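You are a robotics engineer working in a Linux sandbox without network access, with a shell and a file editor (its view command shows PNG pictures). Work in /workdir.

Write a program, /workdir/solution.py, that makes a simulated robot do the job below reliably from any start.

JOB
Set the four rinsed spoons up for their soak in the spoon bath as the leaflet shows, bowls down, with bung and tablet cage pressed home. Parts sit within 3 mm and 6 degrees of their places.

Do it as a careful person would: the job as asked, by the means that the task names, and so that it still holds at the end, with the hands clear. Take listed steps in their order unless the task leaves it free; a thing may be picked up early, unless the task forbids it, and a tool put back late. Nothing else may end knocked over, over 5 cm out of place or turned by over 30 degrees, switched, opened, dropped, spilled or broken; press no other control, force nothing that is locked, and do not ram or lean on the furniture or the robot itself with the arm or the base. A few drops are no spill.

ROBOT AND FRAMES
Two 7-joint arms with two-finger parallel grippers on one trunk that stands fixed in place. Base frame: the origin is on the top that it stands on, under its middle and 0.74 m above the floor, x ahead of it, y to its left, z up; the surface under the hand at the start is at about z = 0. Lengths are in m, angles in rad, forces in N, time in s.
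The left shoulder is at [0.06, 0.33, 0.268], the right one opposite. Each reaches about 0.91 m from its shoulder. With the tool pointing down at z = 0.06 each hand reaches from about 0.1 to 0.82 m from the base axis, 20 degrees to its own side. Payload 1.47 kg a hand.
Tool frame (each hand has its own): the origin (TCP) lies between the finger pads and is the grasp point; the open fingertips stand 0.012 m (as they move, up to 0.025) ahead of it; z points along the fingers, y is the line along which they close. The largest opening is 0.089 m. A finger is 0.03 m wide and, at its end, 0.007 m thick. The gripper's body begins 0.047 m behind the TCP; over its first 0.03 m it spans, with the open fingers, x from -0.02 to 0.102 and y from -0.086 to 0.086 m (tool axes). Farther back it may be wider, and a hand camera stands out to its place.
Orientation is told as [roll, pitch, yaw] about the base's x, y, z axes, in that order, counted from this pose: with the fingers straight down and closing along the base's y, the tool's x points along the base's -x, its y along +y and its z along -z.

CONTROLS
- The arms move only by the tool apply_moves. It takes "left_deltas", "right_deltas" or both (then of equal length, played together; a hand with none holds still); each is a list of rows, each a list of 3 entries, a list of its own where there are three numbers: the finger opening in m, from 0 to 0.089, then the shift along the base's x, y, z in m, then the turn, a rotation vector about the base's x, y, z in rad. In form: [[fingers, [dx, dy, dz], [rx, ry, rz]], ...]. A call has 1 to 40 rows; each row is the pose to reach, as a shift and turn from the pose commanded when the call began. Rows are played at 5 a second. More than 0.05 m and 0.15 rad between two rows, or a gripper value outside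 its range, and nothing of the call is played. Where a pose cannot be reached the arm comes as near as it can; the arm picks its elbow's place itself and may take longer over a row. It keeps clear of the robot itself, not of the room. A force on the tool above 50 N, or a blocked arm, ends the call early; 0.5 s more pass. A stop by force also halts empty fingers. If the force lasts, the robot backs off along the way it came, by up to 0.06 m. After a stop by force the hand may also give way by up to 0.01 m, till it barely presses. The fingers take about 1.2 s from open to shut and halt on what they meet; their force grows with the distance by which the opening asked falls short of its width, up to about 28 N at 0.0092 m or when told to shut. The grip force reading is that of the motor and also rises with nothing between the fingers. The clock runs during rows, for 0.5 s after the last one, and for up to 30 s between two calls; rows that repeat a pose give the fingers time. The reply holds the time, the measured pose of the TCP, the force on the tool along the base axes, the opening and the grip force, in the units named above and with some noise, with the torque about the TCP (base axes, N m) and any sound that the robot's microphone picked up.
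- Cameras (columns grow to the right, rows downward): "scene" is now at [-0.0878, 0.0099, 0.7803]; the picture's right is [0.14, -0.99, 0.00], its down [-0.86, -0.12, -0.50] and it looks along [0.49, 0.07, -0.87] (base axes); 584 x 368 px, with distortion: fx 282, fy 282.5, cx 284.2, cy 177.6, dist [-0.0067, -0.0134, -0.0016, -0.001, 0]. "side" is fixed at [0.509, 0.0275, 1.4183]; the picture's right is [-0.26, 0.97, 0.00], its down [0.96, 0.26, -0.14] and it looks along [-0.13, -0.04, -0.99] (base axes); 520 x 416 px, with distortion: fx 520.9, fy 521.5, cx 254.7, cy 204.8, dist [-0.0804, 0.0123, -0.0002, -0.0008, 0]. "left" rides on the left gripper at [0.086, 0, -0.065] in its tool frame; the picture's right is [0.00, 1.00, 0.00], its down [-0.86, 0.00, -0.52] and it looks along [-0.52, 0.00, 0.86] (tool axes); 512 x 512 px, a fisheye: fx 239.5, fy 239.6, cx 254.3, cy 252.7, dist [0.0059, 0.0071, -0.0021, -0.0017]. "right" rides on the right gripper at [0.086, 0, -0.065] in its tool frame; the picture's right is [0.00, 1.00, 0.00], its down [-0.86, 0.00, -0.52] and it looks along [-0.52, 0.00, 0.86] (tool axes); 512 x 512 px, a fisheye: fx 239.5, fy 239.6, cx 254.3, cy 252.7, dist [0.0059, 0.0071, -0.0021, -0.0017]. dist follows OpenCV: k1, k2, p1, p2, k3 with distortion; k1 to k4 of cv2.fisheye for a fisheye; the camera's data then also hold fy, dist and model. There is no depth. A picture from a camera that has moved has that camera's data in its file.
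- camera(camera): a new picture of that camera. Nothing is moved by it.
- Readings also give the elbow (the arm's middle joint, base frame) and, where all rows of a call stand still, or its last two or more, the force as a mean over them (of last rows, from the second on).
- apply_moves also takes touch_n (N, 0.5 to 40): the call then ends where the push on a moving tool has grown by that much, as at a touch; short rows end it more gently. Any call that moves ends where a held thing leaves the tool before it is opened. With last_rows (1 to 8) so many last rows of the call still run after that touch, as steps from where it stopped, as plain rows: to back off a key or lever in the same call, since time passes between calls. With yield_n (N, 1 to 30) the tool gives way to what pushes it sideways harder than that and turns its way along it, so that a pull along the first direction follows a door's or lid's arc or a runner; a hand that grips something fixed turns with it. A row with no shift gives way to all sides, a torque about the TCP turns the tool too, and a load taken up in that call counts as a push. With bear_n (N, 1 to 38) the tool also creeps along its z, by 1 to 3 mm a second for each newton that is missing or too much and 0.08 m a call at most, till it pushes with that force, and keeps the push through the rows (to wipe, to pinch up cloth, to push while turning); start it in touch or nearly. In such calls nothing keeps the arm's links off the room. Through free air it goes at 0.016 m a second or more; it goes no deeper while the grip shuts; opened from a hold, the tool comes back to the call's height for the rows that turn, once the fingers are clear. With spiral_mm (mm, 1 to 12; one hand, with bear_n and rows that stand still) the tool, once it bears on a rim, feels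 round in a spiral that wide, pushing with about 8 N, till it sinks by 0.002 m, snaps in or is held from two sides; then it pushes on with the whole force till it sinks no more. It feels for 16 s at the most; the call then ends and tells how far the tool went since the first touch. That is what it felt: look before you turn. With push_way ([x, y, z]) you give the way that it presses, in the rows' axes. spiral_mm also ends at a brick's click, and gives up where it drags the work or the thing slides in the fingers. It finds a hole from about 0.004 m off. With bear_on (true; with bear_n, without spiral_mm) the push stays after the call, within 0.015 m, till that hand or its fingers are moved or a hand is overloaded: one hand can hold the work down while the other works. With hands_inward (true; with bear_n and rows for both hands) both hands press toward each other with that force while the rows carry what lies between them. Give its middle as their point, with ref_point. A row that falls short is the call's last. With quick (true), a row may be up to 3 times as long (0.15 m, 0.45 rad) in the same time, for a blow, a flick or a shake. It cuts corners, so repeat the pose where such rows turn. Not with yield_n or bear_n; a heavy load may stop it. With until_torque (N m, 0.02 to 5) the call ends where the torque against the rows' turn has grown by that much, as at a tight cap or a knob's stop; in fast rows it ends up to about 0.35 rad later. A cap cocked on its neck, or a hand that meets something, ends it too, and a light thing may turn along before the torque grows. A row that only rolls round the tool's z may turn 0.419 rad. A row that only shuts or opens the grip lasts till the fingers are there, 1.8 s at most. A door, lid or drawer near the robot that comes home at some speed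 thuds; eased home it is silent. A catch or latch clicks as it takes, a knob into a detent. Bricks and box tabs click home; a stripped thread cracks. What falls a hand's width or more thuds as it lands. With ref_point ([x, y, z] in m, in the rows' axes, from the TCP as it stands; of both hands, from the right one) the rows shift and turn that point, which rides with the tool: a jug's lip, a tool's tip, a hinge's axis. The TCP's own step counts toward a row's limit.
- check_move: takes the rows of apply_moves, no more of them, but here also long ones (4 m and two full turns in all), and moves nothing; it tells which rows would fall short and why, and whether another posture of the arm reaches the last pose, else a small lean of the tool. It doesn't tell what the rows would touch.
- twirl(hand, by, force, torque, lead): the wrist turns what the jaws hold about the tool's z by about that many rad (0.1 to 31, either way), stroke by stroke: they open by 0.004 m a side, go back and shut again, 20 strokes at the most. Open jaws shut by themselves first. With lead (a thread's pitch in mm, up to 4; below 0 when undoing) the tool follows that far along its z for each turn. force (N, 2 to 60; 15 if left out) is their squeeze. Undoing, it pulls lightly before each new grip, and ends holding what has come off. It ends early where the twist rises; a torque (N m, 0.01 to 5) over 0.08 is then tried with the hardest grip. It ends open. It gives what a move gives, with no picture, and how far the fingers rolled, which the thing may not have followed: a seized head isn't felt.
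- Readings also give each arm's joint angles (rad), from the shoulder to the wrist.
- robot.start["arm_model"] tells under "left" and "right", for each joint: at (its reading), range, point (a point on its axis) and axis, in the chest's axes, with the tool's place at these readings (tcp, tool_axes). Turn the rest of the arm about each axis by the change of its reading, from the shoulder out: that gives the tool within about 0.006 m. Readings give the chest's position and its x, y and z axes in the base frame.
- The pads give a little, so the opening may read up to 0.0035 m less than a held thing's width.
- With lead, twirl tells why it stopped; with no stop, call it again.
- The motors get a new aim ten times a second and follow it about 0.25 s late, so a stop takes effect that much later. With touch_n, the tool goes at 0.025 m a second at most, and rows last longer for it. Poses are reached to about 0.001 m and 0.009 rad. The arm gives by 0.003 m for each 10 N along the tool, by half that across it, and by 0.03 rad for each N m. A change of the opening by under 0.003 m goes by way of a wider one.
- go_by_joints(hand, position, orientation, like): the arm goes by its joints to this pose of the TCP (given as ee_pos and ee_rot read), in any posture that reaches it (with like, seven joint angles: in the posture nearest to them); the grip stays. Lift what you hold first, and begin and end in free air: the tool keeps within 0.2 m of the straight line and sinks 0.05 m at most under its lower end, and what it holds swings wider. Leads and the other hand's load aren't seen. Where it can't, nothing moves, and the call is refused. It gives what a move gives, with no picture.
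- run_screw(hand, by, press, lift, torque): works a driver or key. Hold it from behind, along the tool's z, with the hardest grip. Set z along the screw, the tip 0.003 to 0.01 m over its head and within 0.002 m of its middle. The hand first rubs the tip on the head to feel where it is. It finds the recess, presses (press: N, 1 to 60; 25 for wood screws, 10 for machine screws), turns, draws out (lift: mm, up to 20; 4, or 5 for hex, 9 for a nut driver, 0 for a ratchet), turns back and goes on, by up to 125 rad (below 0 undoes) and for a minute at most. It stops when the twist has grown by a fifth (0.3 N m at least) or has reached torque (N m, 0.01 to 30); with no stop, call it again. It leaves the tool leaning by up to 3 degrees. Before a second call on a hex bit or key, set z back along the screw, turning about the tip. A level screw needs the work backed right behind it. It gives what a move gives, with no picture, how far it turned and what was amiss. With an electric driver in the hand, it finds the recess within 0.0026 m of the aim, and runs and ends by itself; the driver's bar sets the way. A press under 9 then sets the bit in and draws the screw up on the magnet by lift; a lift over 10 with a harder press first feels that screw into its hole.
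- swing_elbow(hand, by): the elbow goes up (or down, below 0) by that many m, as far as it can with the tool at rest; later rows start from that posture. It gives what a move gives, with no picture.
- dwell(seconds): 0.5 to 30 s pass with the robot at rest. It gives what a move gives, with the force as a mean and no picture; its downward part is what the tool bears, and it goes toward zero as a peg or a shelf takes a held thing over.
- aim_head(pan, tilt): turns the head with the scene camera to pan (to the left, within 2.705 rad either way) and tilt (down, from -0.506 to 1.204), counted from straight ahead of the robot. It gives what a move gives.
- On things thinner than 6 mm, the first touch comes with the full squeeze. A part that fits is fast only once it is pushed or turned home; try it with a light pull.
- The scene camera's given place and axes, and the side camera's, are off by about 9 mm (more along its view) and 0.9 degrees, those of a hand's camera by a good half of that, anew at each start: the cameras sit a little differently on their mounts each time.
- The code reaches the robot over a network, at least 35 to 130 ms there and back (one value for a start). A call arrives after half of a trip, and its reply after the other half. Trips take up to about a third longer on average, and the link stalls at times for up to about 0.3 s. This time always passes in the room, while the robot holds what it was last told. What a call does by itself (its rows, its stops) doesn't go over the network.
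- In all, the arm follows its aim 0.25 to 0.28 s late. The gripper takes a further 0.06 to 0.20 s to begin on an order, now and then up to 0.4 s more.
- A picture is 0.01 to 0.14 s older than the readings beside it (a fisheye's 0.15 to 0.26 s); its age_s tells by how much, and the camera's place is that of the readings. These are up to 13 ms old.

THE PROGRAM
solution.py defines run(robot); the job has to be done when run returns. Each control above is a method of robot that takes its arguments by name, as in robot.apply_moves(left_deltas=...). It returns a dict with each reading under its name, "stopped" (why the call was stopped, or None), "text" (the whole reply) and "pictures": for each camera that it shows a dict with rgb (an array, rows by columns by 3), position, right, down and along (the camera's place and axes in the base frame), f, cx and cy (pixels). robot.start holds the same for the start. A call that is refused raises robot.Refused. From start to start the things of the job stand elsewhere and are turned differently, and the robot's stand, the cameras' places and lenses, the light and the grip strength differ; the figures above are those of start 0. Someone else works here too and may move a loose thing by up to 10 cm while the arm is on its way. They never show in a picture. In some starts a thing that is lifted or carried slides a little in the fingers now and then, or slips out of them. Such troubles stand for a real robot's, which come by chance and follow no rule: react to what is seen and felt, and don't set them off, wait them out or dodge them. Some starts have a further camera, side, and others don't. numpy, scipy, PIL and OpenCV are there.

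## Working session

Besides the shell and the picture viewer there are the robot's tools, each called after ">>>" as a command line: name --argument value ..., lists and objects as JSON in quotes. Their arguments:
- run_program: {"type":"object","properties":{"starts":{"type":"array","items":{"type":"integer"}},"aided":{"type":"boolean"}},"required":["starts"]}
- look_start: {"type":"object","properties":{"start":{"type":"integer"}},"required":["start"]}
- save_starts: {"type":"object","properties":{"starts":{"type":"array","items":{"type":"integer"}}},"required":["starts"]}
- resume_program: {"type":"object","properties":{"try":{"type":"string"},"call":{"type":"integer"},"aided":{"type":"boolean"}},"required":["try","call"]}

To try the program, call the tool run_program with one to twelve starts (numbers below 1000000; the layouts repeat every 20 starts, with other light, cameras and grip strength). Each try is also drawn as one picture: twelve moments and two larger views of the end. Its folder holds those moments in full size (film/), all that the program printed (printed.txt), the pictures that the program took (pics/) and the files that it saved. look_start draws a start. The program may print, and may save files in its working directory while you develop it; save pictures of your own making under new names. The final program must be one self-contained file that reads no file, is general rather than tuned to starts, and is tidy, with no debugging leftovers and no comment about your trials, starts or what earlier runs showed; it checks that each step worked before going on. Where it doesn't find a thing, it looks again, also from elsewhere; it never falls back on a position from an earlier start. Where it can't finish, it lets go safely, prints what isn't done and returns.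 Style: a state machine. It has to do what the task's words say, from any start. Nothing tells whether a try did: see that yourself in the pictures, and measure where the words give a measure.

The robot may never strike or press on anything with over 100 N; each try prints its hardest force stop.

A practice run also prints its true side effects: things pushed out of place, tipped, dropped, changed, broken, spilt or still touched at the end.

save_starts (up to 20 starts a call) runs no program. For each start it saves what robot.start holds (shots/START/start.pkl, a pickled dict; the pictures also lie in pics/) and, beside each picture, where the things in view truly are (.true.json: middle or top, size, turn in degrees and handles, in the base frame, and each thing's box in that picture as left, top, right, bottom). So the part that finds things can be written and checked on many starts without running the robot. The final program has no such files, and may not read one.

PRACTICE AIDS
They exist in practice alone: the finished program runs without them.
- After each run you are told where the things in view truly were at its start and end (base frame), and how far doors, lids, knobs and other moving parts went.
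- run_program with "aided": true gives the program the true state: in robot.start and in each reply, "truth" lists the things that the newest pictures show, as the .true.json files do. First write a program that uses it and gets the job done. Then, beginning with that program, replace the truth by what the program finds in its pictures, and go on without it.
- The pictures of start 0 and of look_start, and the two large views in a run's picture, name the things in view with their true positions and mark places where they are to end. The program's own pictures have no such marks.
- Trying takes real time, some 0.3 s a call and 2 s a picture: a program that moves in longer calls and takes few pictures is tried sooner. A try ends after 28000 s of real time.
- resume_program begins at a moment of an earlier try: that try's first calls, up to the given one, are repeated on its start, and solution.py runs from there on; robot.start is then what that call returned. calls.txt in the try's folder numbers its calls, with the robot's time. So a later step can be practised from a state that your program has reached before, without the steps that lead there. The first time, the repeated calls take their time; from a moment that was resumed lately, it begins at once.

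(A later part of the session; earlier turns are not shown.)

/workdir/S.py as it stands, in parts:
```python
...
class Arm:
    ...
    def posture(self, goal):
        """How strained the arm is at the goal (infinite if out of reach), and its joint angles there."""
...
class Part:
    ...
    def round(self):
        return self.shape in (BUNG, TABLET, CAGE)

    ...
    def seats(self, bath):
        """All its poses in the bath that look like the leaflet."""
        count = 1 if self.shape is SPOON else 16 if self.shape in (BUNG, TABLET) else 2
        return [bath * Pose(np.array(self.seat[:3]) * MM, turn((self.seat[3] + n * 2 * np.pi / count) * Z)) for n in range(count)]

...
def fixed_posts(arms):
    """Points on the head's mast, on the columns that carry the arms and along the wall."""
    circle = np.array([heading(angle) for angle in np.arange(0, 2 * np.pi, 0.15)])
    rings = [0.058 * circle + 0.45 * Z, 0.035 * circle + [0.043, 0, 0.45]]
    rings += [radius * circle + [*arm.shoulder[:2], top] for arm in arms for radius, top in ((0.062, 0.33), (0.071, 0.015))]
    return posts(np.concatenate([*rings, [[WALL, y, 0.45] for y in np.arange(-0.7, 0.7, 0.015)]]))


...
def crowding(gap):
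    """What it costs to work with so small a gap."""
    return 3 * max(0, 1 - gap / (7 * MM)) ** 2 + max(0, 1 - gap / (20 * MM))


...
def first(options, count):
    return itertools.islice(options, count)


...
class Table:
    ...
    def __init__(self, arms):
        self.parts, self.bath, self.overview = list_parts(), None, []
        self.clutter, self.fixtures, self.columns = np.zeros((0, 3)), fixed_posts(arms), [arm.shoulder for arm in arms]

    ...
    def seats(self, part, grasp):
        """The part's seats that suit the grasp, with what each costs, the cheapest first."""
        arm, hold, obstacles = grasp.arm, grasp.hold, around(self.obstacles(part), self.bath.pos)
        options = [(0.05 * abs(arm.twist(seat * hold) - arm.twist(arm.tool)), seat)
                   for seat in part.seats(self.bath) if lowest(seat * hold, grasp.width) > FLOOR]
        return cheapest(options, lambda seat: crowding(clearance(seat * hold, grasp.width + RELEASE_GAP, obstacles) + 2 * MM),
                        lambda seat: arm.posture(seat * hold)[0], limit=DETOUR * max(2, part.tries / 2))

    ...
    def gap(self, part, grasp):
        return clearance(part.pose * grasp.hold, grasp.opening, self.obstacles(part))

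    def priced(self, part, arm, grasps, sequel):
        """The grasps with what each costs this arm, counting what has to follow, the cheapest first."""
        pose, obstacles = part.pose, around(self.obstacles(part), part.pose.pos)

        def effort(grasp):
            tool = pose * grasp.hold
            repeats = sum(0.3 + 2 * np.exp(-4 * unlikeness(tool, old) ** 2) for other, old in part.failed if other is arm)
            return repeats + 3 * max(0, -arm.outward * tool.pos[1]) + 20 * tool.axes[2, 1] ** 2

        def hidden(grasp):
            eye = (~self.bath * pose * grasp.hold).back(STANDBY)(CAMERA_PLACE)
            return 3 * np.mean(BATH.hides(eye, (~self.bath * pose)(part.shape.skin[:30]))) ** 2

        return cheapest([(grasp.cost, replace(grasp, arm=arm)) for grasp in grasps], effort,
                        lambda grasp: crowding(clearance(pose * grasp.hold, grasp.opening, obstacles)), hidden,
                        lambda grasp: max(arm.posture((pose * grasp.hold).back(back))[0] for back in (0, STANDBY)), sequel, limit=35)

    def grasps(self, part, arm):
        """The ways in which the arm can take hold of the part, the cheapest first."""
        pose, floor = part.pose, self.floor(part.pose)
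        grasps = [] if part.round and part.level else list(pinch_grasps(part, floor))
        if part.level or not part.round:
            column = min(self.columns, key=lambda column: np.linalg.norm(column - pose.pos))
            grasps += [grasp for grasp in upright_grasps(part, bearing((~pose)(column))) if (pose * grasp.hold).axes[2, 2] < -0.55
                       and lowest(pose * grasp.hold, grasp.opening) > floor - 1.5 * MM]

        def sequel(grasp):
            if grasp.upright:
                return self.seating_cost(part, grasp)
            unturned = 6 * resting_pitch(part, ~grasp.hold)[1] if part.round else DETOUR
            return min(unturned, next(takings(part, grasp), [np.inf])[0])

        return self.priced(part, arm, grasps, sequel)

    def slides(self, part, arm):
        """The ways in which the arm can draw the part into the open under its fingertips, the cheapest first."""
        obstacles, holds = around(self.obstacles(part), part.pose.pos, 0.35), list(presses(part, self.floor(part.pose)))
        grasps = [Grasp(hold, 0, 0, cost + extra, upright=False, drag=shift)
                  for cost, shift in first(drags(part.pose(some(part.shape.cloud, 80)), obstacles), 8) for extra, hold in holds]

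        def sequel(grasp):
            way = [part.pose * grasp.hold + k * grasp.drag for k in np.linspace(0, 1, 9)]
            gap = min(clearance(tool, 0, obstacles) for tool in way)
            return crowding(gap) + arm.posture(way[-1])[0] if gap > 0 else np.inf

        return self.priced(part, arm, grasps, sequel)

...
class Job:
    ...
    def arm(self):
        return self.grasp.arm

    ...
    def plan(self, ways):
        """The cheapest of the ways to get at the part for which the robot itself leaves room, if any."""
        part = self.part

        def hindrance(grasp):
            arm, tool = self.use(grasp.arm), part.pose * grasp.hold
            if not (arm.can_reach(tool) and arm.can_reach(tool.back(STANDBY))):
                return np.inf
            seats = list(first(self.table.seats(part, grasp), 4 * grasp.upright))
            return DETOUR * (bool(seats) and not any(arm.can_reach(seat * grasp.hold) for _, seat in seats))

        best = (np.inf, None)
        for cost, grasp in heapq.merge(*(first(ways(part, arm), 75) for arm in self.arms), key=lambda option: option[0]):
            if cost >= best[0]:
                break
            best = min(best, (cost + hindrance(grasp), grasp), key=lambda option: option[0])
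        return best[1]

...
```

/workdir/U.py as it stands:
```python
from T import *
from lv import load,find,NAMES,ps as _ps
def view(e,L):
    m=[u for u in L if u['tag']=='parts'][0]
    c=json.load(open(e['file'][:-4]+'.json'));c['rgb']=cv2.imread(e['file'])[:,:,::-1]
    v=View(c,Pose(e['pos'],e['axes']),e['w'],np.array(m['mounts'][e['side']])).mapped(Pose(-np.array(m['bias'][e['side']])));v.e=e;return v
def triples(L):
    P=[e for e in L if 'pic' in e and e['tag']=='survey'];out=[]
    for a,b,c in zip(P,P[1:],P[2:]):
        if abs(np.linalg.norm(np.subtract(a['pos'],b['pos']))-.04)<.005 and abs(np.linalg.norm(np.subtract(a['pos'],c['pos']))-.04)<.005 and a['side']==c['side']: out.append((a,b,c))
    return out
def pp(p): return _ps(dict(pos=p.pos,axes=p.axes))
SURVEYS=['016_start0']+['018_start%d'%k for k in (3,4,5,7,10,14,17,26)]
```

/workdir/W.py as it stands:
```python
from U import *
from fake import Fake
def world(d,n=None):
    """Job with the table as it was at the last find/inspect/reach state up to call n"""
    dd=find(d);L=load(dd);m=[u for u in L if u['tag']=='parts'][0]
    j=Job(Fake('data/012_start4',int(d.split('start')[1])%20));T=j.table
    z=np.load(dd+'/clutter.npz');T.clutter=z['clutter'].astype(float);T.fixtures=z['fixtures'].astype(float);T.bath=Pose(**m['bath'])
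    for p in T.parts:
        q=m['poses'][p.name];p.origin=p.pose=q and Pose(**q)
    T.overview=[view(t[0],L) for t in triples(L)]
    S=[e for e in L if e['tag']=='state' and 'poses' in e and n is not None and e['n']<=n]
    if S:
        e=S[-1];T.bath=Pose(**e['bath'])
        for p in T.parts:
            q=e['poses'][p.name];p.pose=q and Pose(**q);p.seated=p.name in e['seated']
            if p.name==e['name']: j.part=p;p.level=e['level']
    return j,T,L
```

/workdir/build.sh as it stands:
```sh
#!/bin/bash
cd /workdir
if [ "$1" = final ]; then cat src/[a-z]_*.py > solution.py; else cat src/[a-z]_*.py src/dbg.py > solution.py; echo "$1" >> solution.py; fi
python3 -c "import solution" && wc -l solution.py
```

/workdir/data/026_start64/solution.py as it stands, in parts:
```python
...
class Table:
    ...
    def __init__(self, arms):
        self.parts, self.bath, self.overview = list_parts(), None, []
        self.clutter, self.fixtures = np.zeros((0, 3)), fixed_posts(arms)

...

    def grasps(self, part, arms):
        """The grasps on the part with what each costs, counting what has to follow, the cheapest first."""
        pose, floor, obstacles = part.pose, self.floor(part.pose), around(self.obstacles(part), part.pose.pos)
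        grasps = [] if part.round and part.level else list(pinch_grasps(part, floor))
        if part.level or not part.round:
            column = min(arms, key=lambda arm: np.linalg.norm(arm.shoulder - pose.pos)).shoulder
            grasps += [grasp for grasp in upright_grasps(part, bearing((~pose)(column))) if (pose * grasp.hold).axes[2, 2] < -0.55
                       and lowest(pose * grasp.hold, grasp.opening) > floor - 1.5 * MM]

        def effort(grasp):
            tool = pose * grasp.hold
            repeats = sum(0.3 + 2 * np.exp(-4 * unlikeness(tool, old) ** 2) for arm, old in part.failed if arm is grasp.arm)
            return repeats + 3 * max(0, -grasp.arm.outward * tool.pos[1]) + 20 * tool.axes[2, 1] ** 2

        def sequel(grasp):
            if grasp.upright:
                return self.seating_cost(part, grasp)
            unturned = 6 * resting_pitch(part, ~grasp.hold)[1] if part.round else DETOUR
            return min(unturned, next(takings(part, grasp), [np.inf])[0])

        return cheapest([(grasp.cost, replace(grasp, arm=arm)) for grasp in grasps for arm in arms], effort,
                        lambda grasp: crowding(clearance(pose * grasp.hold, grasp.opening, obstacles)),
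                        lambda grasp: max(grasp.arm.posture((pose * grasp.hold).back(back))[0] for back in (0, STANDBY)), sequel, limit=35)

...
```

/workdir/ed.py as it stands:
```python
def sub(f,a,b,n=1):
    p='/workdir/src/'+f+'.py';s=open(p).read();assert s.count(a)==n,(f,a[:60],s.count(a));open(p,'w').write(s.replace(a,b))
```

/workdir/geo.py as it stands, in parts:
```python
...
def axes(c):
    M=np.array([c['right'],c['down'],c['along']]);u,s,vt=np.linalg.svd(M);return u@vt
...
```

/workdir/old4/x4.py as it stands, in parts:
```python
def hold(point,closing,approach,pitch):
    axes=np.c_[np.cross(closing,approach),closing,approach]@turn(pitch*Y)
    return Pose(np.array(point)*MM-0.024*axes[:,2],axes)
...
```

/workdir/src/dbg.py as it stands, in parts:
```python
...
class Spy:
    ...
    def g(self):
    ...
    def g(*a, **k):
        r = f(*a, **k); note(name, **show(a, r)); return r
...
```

```bash
cd /workdir; cat > tmp_e.py <<'EOF'
from ed import sub
sub('g_table', "self.clutter, self.fixtures, self.columns = np.zeros((0, 3)), fixed_posts(arms), [arm.shoulder for arm in arms]", "self.clutter, self.fixtures = np.zeros((0, 3)), fixed_posts(arms)")
sub('g_table', '''    def priced(self, part, arm, grasps, sequel):
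        """The grasps with what each costs this arm, counting''', '''    def priced(self, part, arms, grasps, sequel):
        """The grasps by either arm with what each costs, counting''')
sub('g_table', '''for other, old in part.failed if other is arm)
            return repeats + 3 * max(0, -arm.outward''', '''for arm, old in part.failed if arm is grasp.arm)
            return repeats + 3 * max(0, -grasp.arm.outward''')
sub('g_table', "for grasp in grasps], effort,", "for grasp in grasps for arm in arms], effort,")
sub('g_table', "max(arm.posture((pose * grasp.hold)", "max(grasp.arm.posture((pose * grasp.hold)")
sub('g_table', '''    def grasps(self, part, arm):
        """The ways in which the arm can take hold''', '''    def grasps(self, part, arms):
        """The ways to take hold''')
sub('g_table', "column = min(self.columns, key=lambda column: np.linalg.norm(column - pose.pos))", "column = min(arms, key=lambda arm: np.linalg.norm(arm.shoulder - pose.pos)).shoulder")
sub('g_table', "self.priced(part, arm, grasps, sequel)", "self.priced(part, arms, grasps, sequel)", 2)
sub('g_table', '''    def slides(self, part, arm):
        """The ways in which the arm can draw the part into the open under its fingertips''', '''    def slides(self, part, arms):
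        """The ways to draw the part into the open under the fingertips''')
sub('g_table', "crowding(gap) + arm.posture(way[-1])[0]", "crowding(gap) + grasp.arm.posture(way[-1])[0]")
sub('h_job', '''        best = (np.inf, None)
        for cost, grasp in heapq.merge(*(first(ways(part, arm), 75) for arm in self.arms), key=lambda option: option[0]):
            if cost >= best[0]:
                break
            best = min(best, (cost + hindrance(grasp), grasp), key=lambda option: option[0])
''', '''        best, checks_left = (np.inf, None), dict.fromkeys(self.arms, 75)
        for cost, grasp in ways(part, self.arms):
            if cost >= best[0] or not any(checks_left.values()):
                break
            if checks_left[grasp.arm]:
                checks_left[grasp.arm] -= 1
                best = min(best, (cost + hindrance(grasp), grasp), key=lambda option: option[0])
''')
EOF
python3 tmp_e.py; ./build.sh "INJECT, COUNT, SKIP, MOST_TRIES, UNTIL = ['comb','spoon','bar','bung','tablet'], 3, True, 14, None"; python3 - <<'EOF'
from W import *
for run in ('026_start67','026_start72'):
    j,T,L=world(run,101)
    for p in T.parts[:4]:
        j.part=p;t=time.time();g=j.plan(T.grasps);tool=p.pose*g.hold
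        print(run,p.name,g.arm.side,(g.hold.pos*1000).round(),round((g.opening-g.width)*500),'p%.1f gap %.1f'%(np.arcsin(tool.axes[2,0]),1000*T.gap(p,g)),'%.1fs'%(time.time()-t))
        p.pose=p.seats(T.bath)[0];p.seated=True
j,T,L=world('026_start67',170);j.part=p=T.parts[2];j.arms[1].can_reach=lambda g:False
t=time.time();g=j.plan(T.grasps);print(g.arm.side,T.gap(p,g),time.time()-t)
j,T,L=world('026_start77',1253);t=time.time();g=j.plan(T.slides);print(g.arm.side,g.drag,time.time()-t)
EOF
```

```text
1838 solution.py
026_start67 bung right [ 0.  0. 34.] 9 p0.0 gap 6.4 0.3s
026_start67 tablet left [ 0.  0. 30.] 9 p0.0 gap 7.9 0.3s
026_start67 tablet cage right [ 0.  0. 28.] 9 p0.0 gap 9.6 1.9s
026_start67 blue comb left [ 0.  0. 37.] 5 p0.0 gap 4.7 0.2s
026_start72 bung left [ 0.  0. 34.] 9 p0.0 gap 13.8 0.4s
026_start72 tablet left [ 0.  0. 30.] 9 p0.0 gap 7.9 0.2s
026_start72 tablet cage left [ 0.  0. 28.] 9 p0.0 gap 20.6 0.3s
026_start72 blue comb left [ 0.  0. 37.] 9 p0.0 gap 7.8 0.2s
left 0.0035351296 28.723459243774414
right [0.1 0.  0. ] 0.44526195526123047
```

>>> run_program --starts '[87,97,78,79,80,82,85,93]'

```text
start 87: the program ran to its end; ended at 3074 s after 2163 calls; force stops 1, the hardest at 50 N; side effects: gf leaflet was pushed out of place; picture: runs/030_start87/film.png
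truly, at the start (base frame, m): spoon bath middle [0.24, 0.034, 0.026], turned -83.0 degrees; sterilising tablet middle [0.466, 0.342, 0.007], turned -44.0 degrees; blue comb middle [0.284, 0.18, 0.021], turned 0.0 degrees; white comb middle [0.284, 0.225, 0.021], turned 0.0 degrees; steel weight bar middle [0.284, 0.27, 0.023], turned 0.0 degrees; white dosing spoon middle [0.284, -0.207, 0.034], turned 0.0 degrees; brown dosing spoon middle [0.284, -0.317, 0.034], turned 0.0 degrees; brown dosing spoon middle [0.284, -0.152, 0.034], turned 0.0 degrees; red dosing spoon middle [0.284, -0.262, 0.034], turned 0.0 degrees; drain bung middle [0.412, -0.216, 0.008], turned 30.0 degrees; tablet cage middle [0.137, 0.207, 0.009], turned -55.0 degrees; spoon soak leaflet middle [0.601, -0.052, 0.133], turned -88.0 degrees; handle board middle [0.399, 0.435, 0.089], turned 0.0 degrees; short divider middle [0.399, 0.475, 0.037], turned 0.0 degrees; short divider middle [0.399, 0.515, 0.037], turned 0.0 degrees; green bottle cap middle [0.236, 0.38, 0.008], turned 90.0 degrees
truly, at the end (base frame, m): spoon bath middle [0.378, 0.212, 0.036], turned 122.0 degrees; sterilising tablet middle [0.417, 0.18, 0.02], turned -158.0 degrees; blue comb middle [0.349, 0.194, 0.036], turned 122.0 degrees; white comb middle [0.434, 0.247, 0.029], turned 122.0 degrees; steel weight bar middle [0.276, 0.192, 0.012], turned -19.0 degrees; white dosing spoon middle [0.316, -0.671, 0.003], turned -137.0 degrees; brown dosing spoon middle [0.415, -0.615, 0.016], turned 1.0 degrees; brown dosing spoon middle [0.395, 0.212, 0.024], turned -72.0 degrees; red dosing spoon middle [0.17, -0.749, 0.011], turned -1.0 degrees; drain bung middle [0.344, 0.249, 0.028], turned -28.0 degrees; tablet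 cage middle [0.416, 0.179, 0.022], turned 131.0 degrees; handle board middle [0.399, 0.435, 0.089], turned 0.0 degrees; short divider middle [0.399, 0.515, 0.037], turned 0.0 degrees; short divider middle [0.399, 0.475, 0.037], turned 0.0 degrees; yellow bottle cap middle [0.236, 0.52, 0.008], turned 90.0 degrees; green bottle cap middle [0.236, 0.45, 0.008], turned 90.0 degrees
truly, parts that move: red gift box left lid wing turns from 90 (shut) to 0 (open) degrees: 0 at the start, 0 to 0.3 on the way, 0.3 at the end; red gift box lid turns from 90 (shut) to 0 (open) degrees: -0 at the start, -0 to 0.1 on the way, -0 at the end; red gift box lid flap turns from 90 (shut) to 0 (open) degrees: 0 at the start, -0.1 to 0 on the way, 0 at the end; red gift box left back ear turns from 90 (shut) to 0 (open) degrees: 0 at the start, 0 to 0 on the way, 0 at the end; red gift box left side turns from 90 (shut) to 0 (open) degrees: 0 at the start, 0 to 0 on the way, 0 at the end; red gift box back wall turns from 90 (shut) to 0 (open) degrees: -0 at the start, -0.1 to -0 on the way, -0.1 at the end; red gift box right lid wing turns from 90 (shut) to 0 (open) degrees: 0 at the start, 0 to 0 on the way, 0 at the end
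skip the weight bar would not go into its place
Done: all parts are in the bath.

start 97: the program ran to its end; ended at 897 s after 661 calls; force stops 0; side effects: none; picture: runs/030_start97/film.png
truly, at the start (base frame, m): spoon bath middle [0.265, 0.032, 0.026], turned -87.0 degrees; sterilising tablet middle [0.472, -0.097, 0.007], turned 83.0 degrees; blue comb middle [0.284, 0.18, 0.021], turned 0.0 degrees; white comb middle [0.284, 0.225, 0.021], turned 0.0 degrees; steel weight bar middle [0.242, 0.301, 0.019], turned 18.0 degrees; white dosing spoon middle [0.284, -0.208, 0.034], turned 0.0 degrees; brown dosing spoon middle [0.284, -0.318, 0.034], turned 0.0 degrees; brown dosing spoon middle [0.284, -0.152, 0.034], turned 0.0 degrees; red dosing spoon middle [0.284, -0.263, 0.034], turned 0.0 degrees; drain bung middle [0.194, -0.128, 0.008], turned 107.0 degrees; tablet cage middle [0.474, 0.195, 0.009], turned -163.0 degrees; spoon soak leaflet middle [0.624, -0.026, 0.133], turned -91.0 degrees; handle board middle [0.399, 0.435, 0.089], turned 0.0 degrees; short divider middle [0.399, 0.475, 0.037], turned 0.0 degrees; green bottle cap middle [0.236, 0.38, 0.008], turned 90.0 degrees; short divider middle [0.399, 0.515, 0.037], turned 0.0 degrees
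truly, at the end (base frame, m): spoon bath middle [0.264, 0.033, 0.026], turned -87.0 degrees; sterilising tablet middle [0.246, 0.079, 0.013], turned 18.0 degrees; blue comb middle [0.298, 0.034, 0.023], turned -87.0 degrees; white comb middle [0.199, 0.029, 0.023], turned 93.0 degrees; steel weight bar middle [0.248, 0.033, 0.05], turned -87.0 degrees; white dosing spoon middle [0.261, 0.103, 0.036], turned 3.0 degrees; brown dosing spoon middle [0.265, 0.009, 0.036], turned 3.0 degrees; brown dosing spoon middle [0.264, 0.056, 0.036], turned 3.0 degrees; red dosing spoon middle [0.268, -0.038, 0.036], turned 2.0 degrees; drain bung middle [0.276, -0.017, 0.015], turned 110.0 degrees; tablet cage middle [0.246, 0.08, 0.015], turned 92.0 degrees; handle board middle [0.399, 0.435, 0.089], turned 0.0 degrees; short divider middle [0.399, 0.515, 0.037], turned 0.0 degrees; short divider middle [0.399, 0.475, 0.037], turned 0.0 degrees; yellow bottle cap middle [0.236, 0.52, 0.008], turned 90.0 degrees; gift box leaflet middle [0.513, -0.59, 0.133], turned -90.0 degrees
truly, parts that move: red gift box left lid wing turns from 90 (shut) to 0 (open) degrees: 0 at the start, 0 to 0 on the way, 0 at the end; red gift box lid turns from 90 (shut) to 0 (open) degrees: -0 at the start, -0 to -0 on the way, -0 at the end; red gift box lid flap turns from 90 (shut) to 0 (open) degrees: 0 at the start, 0 to 0 on the way, 0 at the end; red gift box left back ear turns from 90 (shut) to 0 (open) degrees: 0 at the start, 0 to 0 on the way, 0 at the end; red gift box left side turns from 90 (shut) to 0 (open) degrees: 0 at the start, 0 to 0 on the way, 0 at the end
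Done: all parts are in the bath.

start 78: the program ran to its end; ended at 1026 s after 811 calls; force stops 0; side effects: none; picture: runs/030_start78/film.png
truly, at the start (base frame, m): spoon bath middle [0.22, 0.006, 0.026], turned 98.0 degrees; sterilising tablet middle [0.413, -0.056, 0.007], turned 113.0 degrees; blue comb middle [0.284, 0.18, 0.021], turned 0.0 degrees; white comb middle [0.284, 0.225, 0.021], turned 0.0 degrees; steel weight bar middle [0.353, 0.303, 0.019], turned -21.0 degrees; white dosing spoon middle [0.284, -0.207, 0.034], turned 0.0 degrees; brown dosing spoon middle [0.284, -0.317, 0.034], turned 0.0 degrees; brown dosing spoon middle [0.284, -0.152, 0.034], turned 0.0 degrees; red dosing spoon middle [0.284, -0.262, 0.034], turned 0.0 degrees; drain bung middle [0.456, -0.265, 0.008], turned 17.0 degrees; tablet cage middle [0.428, 0.14, 0.009], turned 1.0 degrees; spoon soak leaflet middle [0.602, 0.058, 0.133], turned -94.0 degrees; handle board middle [0.399, 0.435, 0.089], turned 0.0 degrees; green bottle cap middle [0.236, 0.38, 0.008], turned 90.0 degrees; red gift box left lid wing middle [0.27, -0.455, 0.002], turned to 0.0 degrees (shut 90.0, open 0.0); short divider middle [0.399, 0.475, 0.037], turned 0.0 degrees
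truly, at the end (base frame, m): spoon bath middle [0.22, 0.005, 0.026], turned 97.0 degrees; sterilising tablet middle [0.242, -0.04, 0.013], turned 57.0 degrees; blue comb middle [0.187, 0.0, 0.023], turned -83.0 degrees; white comb middle [0.285, 0.013, 0.023], turned -83.0 degrees; steel weight bar middle [0.236, 0.007, 0.05], turned -82.0 degrees; white dosing spoon middle [0.229, -0.067, 0.036], turned -172.0 degrees; brown dosing spoon middle [0.217, 0.026, 0.036], turned -172.0 degrees; brown dosing spoon middle [0.223, -0.018, 0.036], turned -173.0 degrees; red dosing spoon middle [0.211, 0.075, 0.036], turned -172.0 degrees; drain bung middle [0.205, 0.053, 0.015], turned 47.0 degrees; tablet cage middle [0.242, -0.041, 0.015], turned 97.0 degrees; handle board middle [0.399, 0.435, 0.089], turned 0.0 degrees; short divider middle [0.399, 0.515, 0.037], turned 0.0 degrees; short divider middle [0.399, 0.475, 0.037], turned 0.0 degrees; yellow bottle cap middle [0.236, 0.52, 0.008], turned 90.0 degrees; gift box leaflet middle [0.513, -0.59, 0.133], turned -90.0 degrees
truly, parts that move: red gift box left lid wing turns from 90 (shut) to 0 (open) degrees: 0 at the start, 0 to 0 on the way, 0 at the end; red gift box lid turns from 90 (shut) to 0 (open) degrees: -0 at the start, -0 to -0 on the way, -0 at the end; red gift box lid flap turns from 90 (shut) to 0 (open) degrees: 0 at the start, 0 to 0 on the way, 0 at the end; red gift box left back ear turns from 90 (shut) to 0 (open) degrees: 0 at the start, 0 to 0 on the way, 0 at the end; red gift box left side turns from 90 (shut) to 0 (open) degrees: 0 at the start, 0 to 0 on the way, 0 at the end
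Done: all parts are in the bath.

start 79: the program ran to its end; ended at 1042 s after 826 calls; force stops 0; side effects: none; picture: runs/030_start79/film.png
truly, at the start (base frame, m): spoon bath middle [0.327, 0.003, 0.026], turned 97.0 degrees; sterilising tablet middle [0.508, 0.258, 0.007], turned -100.0 degrees; blue comb middle [0.329, 0.153, 0.017], turned 7.0 degrees; white comb middle [0.284, 0.225, 0.021], turned 0.0 degrees; steel weight bar middle [0.276, 0.308, 0.019], turned 12.0 degrees; white dosing spoon middle [0.284, -0.208, 0.034], turned 0.0 degrees; brown dosing spoon middle [0.284, -0.318, 0.034], turned 0.0 degrees; brown dosing spoon middle [0.284, -0.152, 0.034], turned 0.0 degrees; red dosing spoon middle [0.284, -0.263, 0.034], turned 0.0 degrees; drain bung middle [0.411, -0.235, 0.008], turned -70.0 degrees; tablet cage middle [0.475, 0.159, 0.009], turned 169.0 degrees; handle board middle [0.399, 0.435, 0.089], turned 0.0 degrees; spoon soak leaflet middle [0.628, 0.0, 0.133], turned -90.0 degrees; green bottle cap middle [0.236, 0.38, 0.008], turned 90.0 degrees; short divider middle [0.399, 0.475, 0.037], turned 0.0 degrees; yellow bottle cap middle [0.164, 0.38, 0.008], turned 90.0 degrees
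truly, at the end (base frame, m): spoon bath middle [0.327, 0.002, 0.026], turned 97.0 degrees; blue comb middle [0.293, -0.002, 0.023], turned 97.0 degrees; white comb middle [0.392, 0.011, 0.023], turned -83.0 degrees; steel weight bar middle [0.342, 0.005, 0.05], turned -82.0 degrees; white dosing spoon middle [0.336, -0.068, 0.036], turned -172.0 degrees; brown dosing spoon middle [0.323, 0.026, 0.036], turned -172.0 degrees; brown dosing spoon middle [0.33, -0.02, 0.036], turned -172.0 degrees; red dosing spoon middle [0.317, 0.071, 0.036], turned -173.0 degrees; drain bung middle [0.311, 0.05, 0.015], turned 27.0 degrees; tablet cage middle [0.349, -0.044, 0.015], turned -83.0 degrees; handle board middle [0.399, 0.435, 0.089], turned 0.0 degrees; short divider middle [0.399, 0.515, 0.037], turned 0.0 degrees; short divider middle [0.399, 0.475, 0.037], turned 0.0 degrees; yellow bottle cap middle [0.236, 0.52, 0.008], turned 90.0 degrees; gift box leaflet middle [0.513, -0.59, 0.133], turned -90.0 degrees; green bottle cap middle [0.236, 0.45, 0.008], turned 90.0 degrees
truly, parts that move: red gift box left lid wing turns from 90 (shut) to 0 (open) degrees: 0 at the start, 0 to 0 on the way, 0 at the end; red gift box lid turns from 90 (shut) to 0 (open) degrees: -0 at the start, -0 to -0 on the way, -0 at the end; red gift box lid flap turns from 90 (shut) to 0 (open) degrees: 0 at the start, 0 to 0 on the way, 0 at the end; red gift box left back ear turns from 90 (shut) to 0 (open) degrees: 0 at the start, 0 to 0 on the way, 0 at the end; red gift box left side turns from 90 (shut) to 0 (open) degrees: 0 at the start, 0 to 0 on the way, 0 at the end; red gift box left front ear turns from 90 (shut) to 0 (open) degrees: -0 at the start, -0 to -0 on the way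, -0 at the end
Done: all parts are in the bath.

start 80: the program ran to its end; ended at 1850 s after 1337 calls; force stops 0; side effects: none; picture: runs/030_start80/film.png
truly, at the start (base frame, m): spoon bath middle [0.282, 0.022, 0.026], turned -107.0 degrees; sterilising tablet middle [0.466, -0.031, 0.007], turned -120.0 degrees; blue comb middle [0.334, 0.18, 0.021], turned 0.0 degrees; white comb middle [0.334, 0.225, 0.021], turned 0.0 degrees; steel weight bar middle [0.367, 0.308, 0.019], turned -15.0 degrees; white dosing spoon middle [0.334, -0.207, 0.034], turned 0.0 degrees; brown dosing spoon middle [0.334, -0.317, 0.034], turned 0.0 degrees; brown dosing spoon middle [0.334, -0.152, 0.034], turned 0.0 degrees; red dosing spoon middle [0.334, -0.262, 0.034], turned 0.0 degrees; drain bung middle [0.515, -0.161, 0.008], turned 136.0 degrees; tablet cage middle [0.591, 0.338, 0.009], turned 83.0 degrees; spoon soak leaflet middle [0.669, 0.04, 0.133], turned -93.0 degrees; handle board middle [0.449, 0.435, 0.089], turned 0.0 degrees; green bottle cap middle [0.286, 0.38, 0.008], turned 90.0 degrees; yellow bottle cap middle [0.214, 0.38, 0.008], turned 90.0 degrees; red gift box left lid wing middle [0.32, -0.455, 0.002], turned to 0.0 degrees (shut 90.0, open 0.0)
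truly, at the end (base frame, m): spoon bath middle [0.284, 0.023, 0.026], turned -106.0 degrees; sterilising tablet middle [0.282, 0.073, 0.013], turned -159.0 degrees; blue comb middle [0.316, 0.013, 0.023], turned -106.0 degrees; white comb middle [0.22, 0.041, 0.023], turned -106.0 degrees; steel weight bar middle [0.269, 0.027, 0.05], turned -106.0 degrees; white dosing spoon middle [0.315, -0.108, 0.009], turned 6.0 degrees; brown dosing spoon middle [0.278, 0.001, 0.036], turned -16.0 degrees; brown dosing spoon middle [0.29, 0.045, 0.036], turned -15.0 degrees; red dosing spoon middle [0.265, -0.045, 0.036], turned -16.0 degrees; drain bung middle [0.279, -0.027, 0.015], turned 37.0 degrees; tablet cage middle [0.281, 0.074, 0.015], turned 75.0 degrees; handle board middle [0.449, 0.435, 0.089], turned 0.0 degrees; yellow bottle cap middle [0.286, 0.52, 0.008], turned 90.0 degrees; green bottle cap middle [0.286, 0.45, 0.008], turned 90.0 degrees; short divider middle [0.449, 0.515, 0.037], turned 0.0 degrees; short divider middle [0.449, 0.475, 0.037], turned 0.0 degrees
truly, parts that move: red gift box left lid wing turns from 90 (shut) to 0 (open) degrees: 0 at the start, 0 to 0 on the way, 0 at the end; red gift box lid turns from 90 (shut) to 0 (open) degrees: -0 at the start, -0 to -0 on the way, -0 at the end; red gift box left back ear turns from 90 (shut) to 0 (open) degrees: 0 at the start, 0 to 0 on the way, 0 at the end; red gift box back wall turns from 90 (shut) to 0 (open) degrees: -0 at the start, -0 to -0 on the way, -0 at the end; red gift box lid flap turns from 90 (shut) to 0 (open) degrees: 0 at the start, 0 to 0 on the way, 0 at the end; red gift box left side turns from 90 (shut) to 0 (open) degrees: 0 at the start, 0 to 0 on the way,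 0 at the end; red gift box left front ear turns from 90 (shut) to 0 (open) degrees: -0 at the start, -0 to -0 on the way, -0 at the end
skip the white spoon would not go into its place
Done: all parts are in the bath.

start 82: the program ran to its end; ended at 1235 s after 991 calls; force stops 0; side effects: none; picture: runs/030_start82/film.png
truly, at the start (base frame, m): spoon bath middle [0.233, 0.065, 0.026], turned 94.0 degrees; sterilising tablet middle [0.47, 0.386, 0.007], turned -79.0 degrees; blue comb middle [0.361, 0.206, 0.017], turned 4.0 degrees; white comb middle [0.334, 0.275, 0.021], turned 0.0 degrees; steel weight bar middle [0.334, 0.32, 0.023], turned 0.0 degrees; white dosing spoon middle [0.334, -0.158, 0.034], turned 0.0 degrees; brown dosing spoon middle [0.334, -0.268, 0.034], turned 0.0 degrees; brown dosing spoon middle [0.334, -0.102, 0.034], turned 0.0 degrees; red dosing spoon middle [0.334, -0.213, 0.034], turned 0.0 degrees; drain bung middle [0.489, -0.08, 0.008], turned 4.0 degrees; tablet cage middle [0.368, 0.422, 0.009], turned 168.0 degrees; wooden bottle carrier middle [0.354, 0.72, 0.031], turned -90.0 degrees; yellow bottle cap middle [0.286, 0.57, 0.008], turned 90.0 degrees; red bottle cap middle [0.214, 0.57, 0.008], turned 90.0 degrees; short divider middle [0.449, 0.565, 0.037], turned 0.0 degrees; green bottle cap middle [0.286, 0.5, 0.008], turned 90.0 degrees
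truly, at the end (base frame, m): spoon bath middle [0.233, 0.068, 0.026], turned 94.0 degrees; sterilising tablet middle [0.252, 0.021, 0.013], turned -74.0 degrees; blue comb middle [0.199, 0.065, 0.023], turned -86.0 degrees; white comb middle [0.298, 0.072, 0.023], turned -86.0 degrees; steel weight bar middle [0.248, 0.068, 0.05], turned -86.0 degrees; white dosing spoon middle [0.238, -0.003, 0.036], turned -176.0 degrees; brown dosing spoon middle [0.234, 0.043, 0.036], turned -176.0 degrees; brown dosing spoon middle [0.231, 0.09, 0.036], turned -176.0 degrees; red dosing spoon middle [0.228, 0.138, 0.036], turned -176.0 degrees; drain bung middle [0.22, 0.117, 0.015], turned -49.0 degrees; tablet cage middle [0.252, 0.021, 0.015], turned 96.0 degrees; handle board middle [0.449, 0.485, 0.089], turned 0.0 degrees; green bottle cap middle [0.286, 0.5, 0.008], turned 90.0 degrees; yellow bottle cap middle [0.286, 0.57, 0.008], turned 90.0 degrees; short divider middle [0.449, 0.525, 0.037], turned 0.0 degrees; green bottle cap middle [0.286, 0.43, 0.008], turned 90.0 degrees
truly, parts that move: red gift box lid turns from 90 (shut) to 0 (open) degrees: -0 at the start, -0 to -0 on the way, -0 at the end; red gift box back wall turns from 90 (shut) to 0 (open) degrees: -0 at the start, -0 to -0 on the way, -0 at the end; red gift box left lid wing turns from 90 (shut) to 0 (open) degrees: 0 at the start, 0 to 0 on the way, 0 at the end; red gift box lid flap turns from 90 (shut) to 0 (open) degrees: 0 at the start, 0 to 0 on the way, 0 at the end; red gift box left back ear turns from 90 (shut) to 0 (open) degrees: 0 at the start, 0 to 0 on the way, 0 at the end; red gift box left side turns from 90 (shut) to 0 (open) degrees: 0 at the start, 0 to 0 on the way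, 0 at the end; red gift box left front ear turns from 90 (shut) to 0 (open) degrees: -0 at the start, -0 to -0 on the way, -0 at the end
Done: all parts are in the bath.

start 85: the program ran to its end; ended at 3162 s after 2248 calls; force stops 0; side effects: none; picture: runs/030_start85/film.png
truly, at the start (base frame, m): spoon bath middle [0.2, 0.052, 0.026], turned -88.0 degrees; sterilising tablet middle [0.343, 0.131, 0.007], turned -109.0 degrees; blue comb middle [0.178, 0.191, 0.017], turned -2.0 degrees; white comb middle [0.234, 0.275, 0.021], turned 0.0 degrees; steel weight bar middle [0.234, 0.32, 0.023], turned 0.0 degrees; white dosing spoon middle [0.234, -0.157, 0.034], turned 0.0 degrees; brown dosing spoon middle [0.234, -0.267, 0.034], turned 0.0 degrees; brown dosing spoon middle [0.234, -0.102, 0.034], turned 0.0 degrees; red dosing spoon middle [0.234, -0.212, 0.034], turned 0.0 degrees; drain bung middle [0.36, 0.032, 0.008], turned 145.0 degrees; tablet cage middle [0.311, 0.412, 0.009], turned -111.0 degrees; handle board middle [0.349, 0.485, 0.089], turned 0.0 degrees; spoon soak leaflet middle [0.57, 0.001, 0.133], turned -88.0 degrees; short divider middle [0.349, 0.525, 0.037], turned 0.0 degrees; short divider middle [0.349, 0.565, 0.037], turned 0.0 degrees; green bottle cap middle [0.186, 0.43, 0.008], turned 90.0 degrees
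truly, at the end (base frame, m): spoon bath middle [0.193, 0.053, 0.026], turned -84.0 degrees; sterilising tablet middle [0.325, 0.116, 0.012], turned 179.0 degrees; blue comb middle [0.227, 0.055, 0.023], turned -84.0 degrees; white comb middle [0.127, 0.046, 0.023], turned -84.0 degrees; steel weight bar middle [0.177, 0.052, 0.05], turned -84.0 degrees; white dosing spoon middle [0.186, 0.121, 0.036], turned 5.0 degrees; brown dosing spoon middle [0.192, 0.075, 0.036], turned 6.0 degrees; brown dosing spoon middle [0.195, 0.03, 0.036], turned 5.0 degrees; red dosing spoon middle [0.199, -0.018, 0.036], turned 6.0 degrees; drain bung middle [0.206, 0.004, 0.015], turned -164.0 degrees; tablet cage middle [0.172, 0.099, 0.015], turned -86.0 degrees; handle board middle [0.349, 0.485, 0.089], turned 0.0 degrees; gift box leaflet middle [0.463, -0.54, 0.133], turned -90.0 degrees; short divider middle [0.349, 0.525, 0.037], turned 0.0 degrees; short divider middle [0.349, 0.565, 0.037], turned 0.0 degrees; red gift box lid flap middle [0.301, -0.52, 0.002], turned to 0.0 degrees (shut 90.0, open 0.0)
truly, parts that move: red gift box lid flap turns from 90 (shut) to 0 (open) degrees: 0 at the start, 0 to 0 on the way, 0 at the end; red gift box lid turns from 90 (shut) to 0 (open) degrees: -0 at the start, -0 to -0 on the way, -0 at the end; red gift box left lid wing turns from 90 (shut) to 0 (open) degrees: 0 at the start, 0 to 0 on the way, 0 at the end; red gift box right lid wing turns from 90 (shut) to 0 (open) degrees: 0 at the start, 0 to 0 on the way, 0 at the end; red gift box left back ear turns from 90 (shut) to 0 (open) degrees: 0 at the start, 0 to 0 on the way, 0 at the end; red gift box left side turns from 90 (shut) to 0 (open) degrees: 0 at the start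, 0 to 0 on the way, 0 at the end; red gift box left front ear turns from 90 (shut) to 0 (open) degrees: -0 at the start, -0 to -0 on the way, -0 at the end
skip the tablet was not found
Done: all parts are in the bath.

start 93: the program ran to its end; ended at 1133 s after 883 calls; force stops 0; side effects: none; picture: runs/030_start93/film.png
truly, at the start (base frame, m): spoon bath middle [0.283, 0.012, 0.026], turned -88.0 degrees; sterilising tablet middle [0.46, 0.022, 0.007], turned -177.0 degrees; blue comb middle [0.364, 0.149, 0.017], turned 4.0 degrees; white comb middle [0.284, 0.225, 0.021], turned 0.0 degrees; steel weight bar middle [0.284, 0.27, 0.023], turned 0.0 degrees; white dosing spoon middle [0.284, -0.207, 0.034], turned 0.0 degrees; brown dosing spoon middle [0.284, -0.317, 0.034], turned 0.0 degrees; brown dosing spoon middle [0.284, -0.152, 0.034], turned 0.0 degrees; red dosing spoon middle [0.284, -0.262, 0.034], turned 0.0 degrees; drain bung middle [0.478, -0.229, 0.008], turned -97.0 degrees; tablet cage middle [0.461, 0.078, 0.009], turned 91.0 degrees; spoon soak leaflet middle [0.612, 0.124, 0.133], turned -87.0 degrees; handle board middle [0.399, 0.435, 0.089], turned 0.0 degrees; short divider middle [0.399, 0.475, 0.037], turned 0.0 degrees; green bottle cap middle [0.236, 0.38, 0.008], turned 90.0 degrees; short divider middle [0.399, 0.515, 0.037], turned 0.0 degrees
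truly, at the end (base frame, m): spoon bath middle [0.283, 0.011, 0.026], turned -88.0 degrees; sterilising tablet middle [0.266, 0.058, 0.013], turned -87.0 degrees; blue comb middle [0.318, 0.012, 0.023], turned 92.0 degrees; white comb middle [0.217, 0.008, 0.023], turned -88.0 degrees; steel weight bar middle [0.267, 0.011, 0.05], turned -87.0 degrees; white dosing spoon middle [0.28, 0.081, 0.036], turned 2.0 degrees; brown dosing spoon middle [0.284, -0.012, 0.036], turned 3.0 degrees; brown dosing spoon middle [0.283, 0.035, 0.036], turned 2.0 degrees; red dosing spoon middle [0.285, -0.059, 0.036], turned 3.0 degrees; drain bung middle [0.294, -0.038, 0.015], turned 23.0 degrees; tablet cage middle [0.265, 0.058, 0.015], turned 93.0 degrees; handle board middle [0.399, 0.435, 0.089], turned 0.0 degrees; short divider middle [0.399, 0.515, 0.037], turned 0.0 degrees; short divider middle [0.399, 0.475, 0.037], turned 0.0 degrees; yellow bottle cap middle [0.236, 0.52, 0.008], turned 90.0 degrees; gift box leaflet middle [0.513, -0.59, 0.133], turned -90.0 degrees
truly, parts that move: red gift box left lid wing turns from 90 (shut) to 0 (open) degrees: 0 at the start, 0 to 0 on the way, 0 at the end; red gift box lid turns from 90 (shut) to 0 (open) degrees: -0 at the start, -0 to -0 on the way, -0 at the end; red gift box lid flap turns from 90 (shut) to 0 (open) degrees: 0 at the start, 0 to 0 on the way, 0 at the end; red gift box left back ear turns from 90 (shut) to 0 (open) degrees: 0 at the start, 0 to 0 on the way, 0 at the end; red gift box left side turns from 90 (shut) to 0 (open) degrees: 0 at the start, 0 to 0 on the way, 0 at the end; red gift box back wall turns from 90 (shut) to 0 (open) degrees: -0 at the start, -0 to -0 on the way, -0 at the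 end
Done: all parts are in the bath.
```

```bash
cd /workdir; cp -r runs/030_* data/; python3 lv.py 030_start87 | cut -c1-1500
```

```text
None@0: survey
bung@101: reach(r p0.0 x0 g15) 0.46 0.52 grip carry align[-1.2  0.7 -0.3] insert <snap> release 0.41
tablet@134: reach(l p0.0 x0 g8) 0.43 0.48 grip carry align[-0.9  0.4 -0.3] insert release 0.44
tablet cage@170: reach(r p-0.2 x-5 g6) 0.75 0.78 grip carry align[-0.7 -0.5 -0.3] insert <snap> release 0.77
blue comb@235: reach(l p0.0 x-20 g7) 0.62 0.65 grip carry align[ 1.7  1.2 -0.3] feel insert release 0.59
white comb@276: reach(l p0.0 x0 g12) 0.44 0.46 grip carry align[ 1.2  1.3 -0.9] feel insert release 0.51
white spoon@314: reach(r p0.0 x12 g6) 0.61 0.62 grip carry align[ 0.3  0.3 -0.7] insert release 0.64 reach(l p-0.0 x12 g3) 0.71 0.70 grip put_back find q0.86/t0 q0.95/t0 reach(l p0.0 x12 g33) 0.60 0.67 grip carry !446:stopped in row 10 (left h put_back dropped find q1.44/t0 q1.24/t0 inspect reach(l p0.0 x12 g5) 0.53 0.54 grip carry align[ 2.2 -0.7 -0.1] insert release 0.72
first brown spoon@538: reach(r p0.0 x12 g6) 0.74 0.73 grip carry align[ 9.3 -0.   0.1] insert missed carry align[ 3.2 -0.2 -0.3] insert missed carry align[-9.7  0.   0.2] insert missed carry align[0.4 0.1 2. ] insert missed carry align[ 0.1 -0.2 -0.2] insert missed carry align[-0.1  0.2 -0.1] insert missed put_back find q2.11/t0 q2.00/t0 reach(r p0.0 x12 g25) 0.77 0.76 grip carry align[-0.3 -0.2 -0.2] insert release 0.66
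second brown spoon@703: reach(r p0.0 x12 g6) 0.67 0.66 grip carry align[-0.1 -0.  -0.2] insert release 0.65
red spoon@742: reach(r p0.0 x12 g6) 0.73 0.73 grip carry !760:INJECTED drop put_back dropped find q1.97/t15 q1.84/t15 inspect 0.69 0.57 0.62 reach(r p-0.5 x17 g1) 0.74 0.72 grip put_back find q1.96/t0 q1.87/t0 reach(r p0.0 x12 g34) 0.77 0.77 grip carry !902:stopped (right hand): the align dropped find q1.68/t0 q1.59/t0 inspect 0.69 0.57 0.65 reach(l PINCH p-0.0 x75 g3) 0.71 0.72 grip offer take_over 0.42 0.47 carry put_back !1008:stopped in row 18 (right  dropped find q2.22/t0 q2.05/t0 inspect 0.68 0.56 0.64 reach(l p0.0 x12 g13) 0.77 0.77 grip carry align[ 3.1 -0.5 -0.1] insert release 0.72 inspect 0.69 0.57 0.62 0.74
weight bar@1111: reach(l p0.0 x0 g14) 0.54 0.52 grip carry !1134:INJECTED drop put_back dropped find q0.49/t179 q0.41/t179 q1.33/t178 q0.88/t177 inspect 0.63 0.53 0.59 0.76 reach(l PINCH p0.9 x64 g-52)(none) reach(r PINCH p0.9 x64 g-52)(none) 0.37 0.29 grip put_back dropped find !1238:stopped (right hand): the q1.08/t172 q0.80/t172 inspect nobath reach(r PINCH p-0.0 x-55 g26) 0.46 0.44 grip offer !1305:stopped in row 5 (right h put_back dropped find q0.59/t55 q0.53/t175 q0.80/t62 q0.52/t54 q1.55/t174 q1.09/t173 inspect nobath reach(r PINCH p0.0 x-62 g-2)(none) 0.15 withdraw retreat find q0.71/t178 q0.58/t180 reach(r PINCH p-0.0 x55 g30) 0.33 0.37 grip put_back dropped find !1492:stopped (right hand): the q1.03/t55 q0.74/t47 inspect nobath reach(none)(none) find q0.87/t72 q0.60/t62 reach(none)(none) find q0.80/t15 q0.66/t29 reach(none)(none) find q0.83/t73 q0.47/t18 q0.69/t73 q0.51/t60 q0.79/t73 q0.58/t64 reach(none)(none) find q0.85/t15 q0.42/t62 q0.67/t71 q0.39/t127 q0.84/t73 q0.60/t62 reach(none)(none) find q0.59/t123 q0.42/t66 q0.68/t74 q0.52/t52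 q0.63/t73 q0.39/t36 q0.58/t178 q0.58/t0 reach(r p0.0 x47 g5) 0.34 0.36 grip withdraw retreat find q0.82/t24 !2075:stopped in row 1 (right h q0.93/t177 reach(r PINCH p0.2 x-84 g11) 0.33 0.25 grip offer !2112:stopped in row 6 (right h put_back dropped find q1.08/t173 q0.74/t173 inspect nobath GIVEUP finish
```

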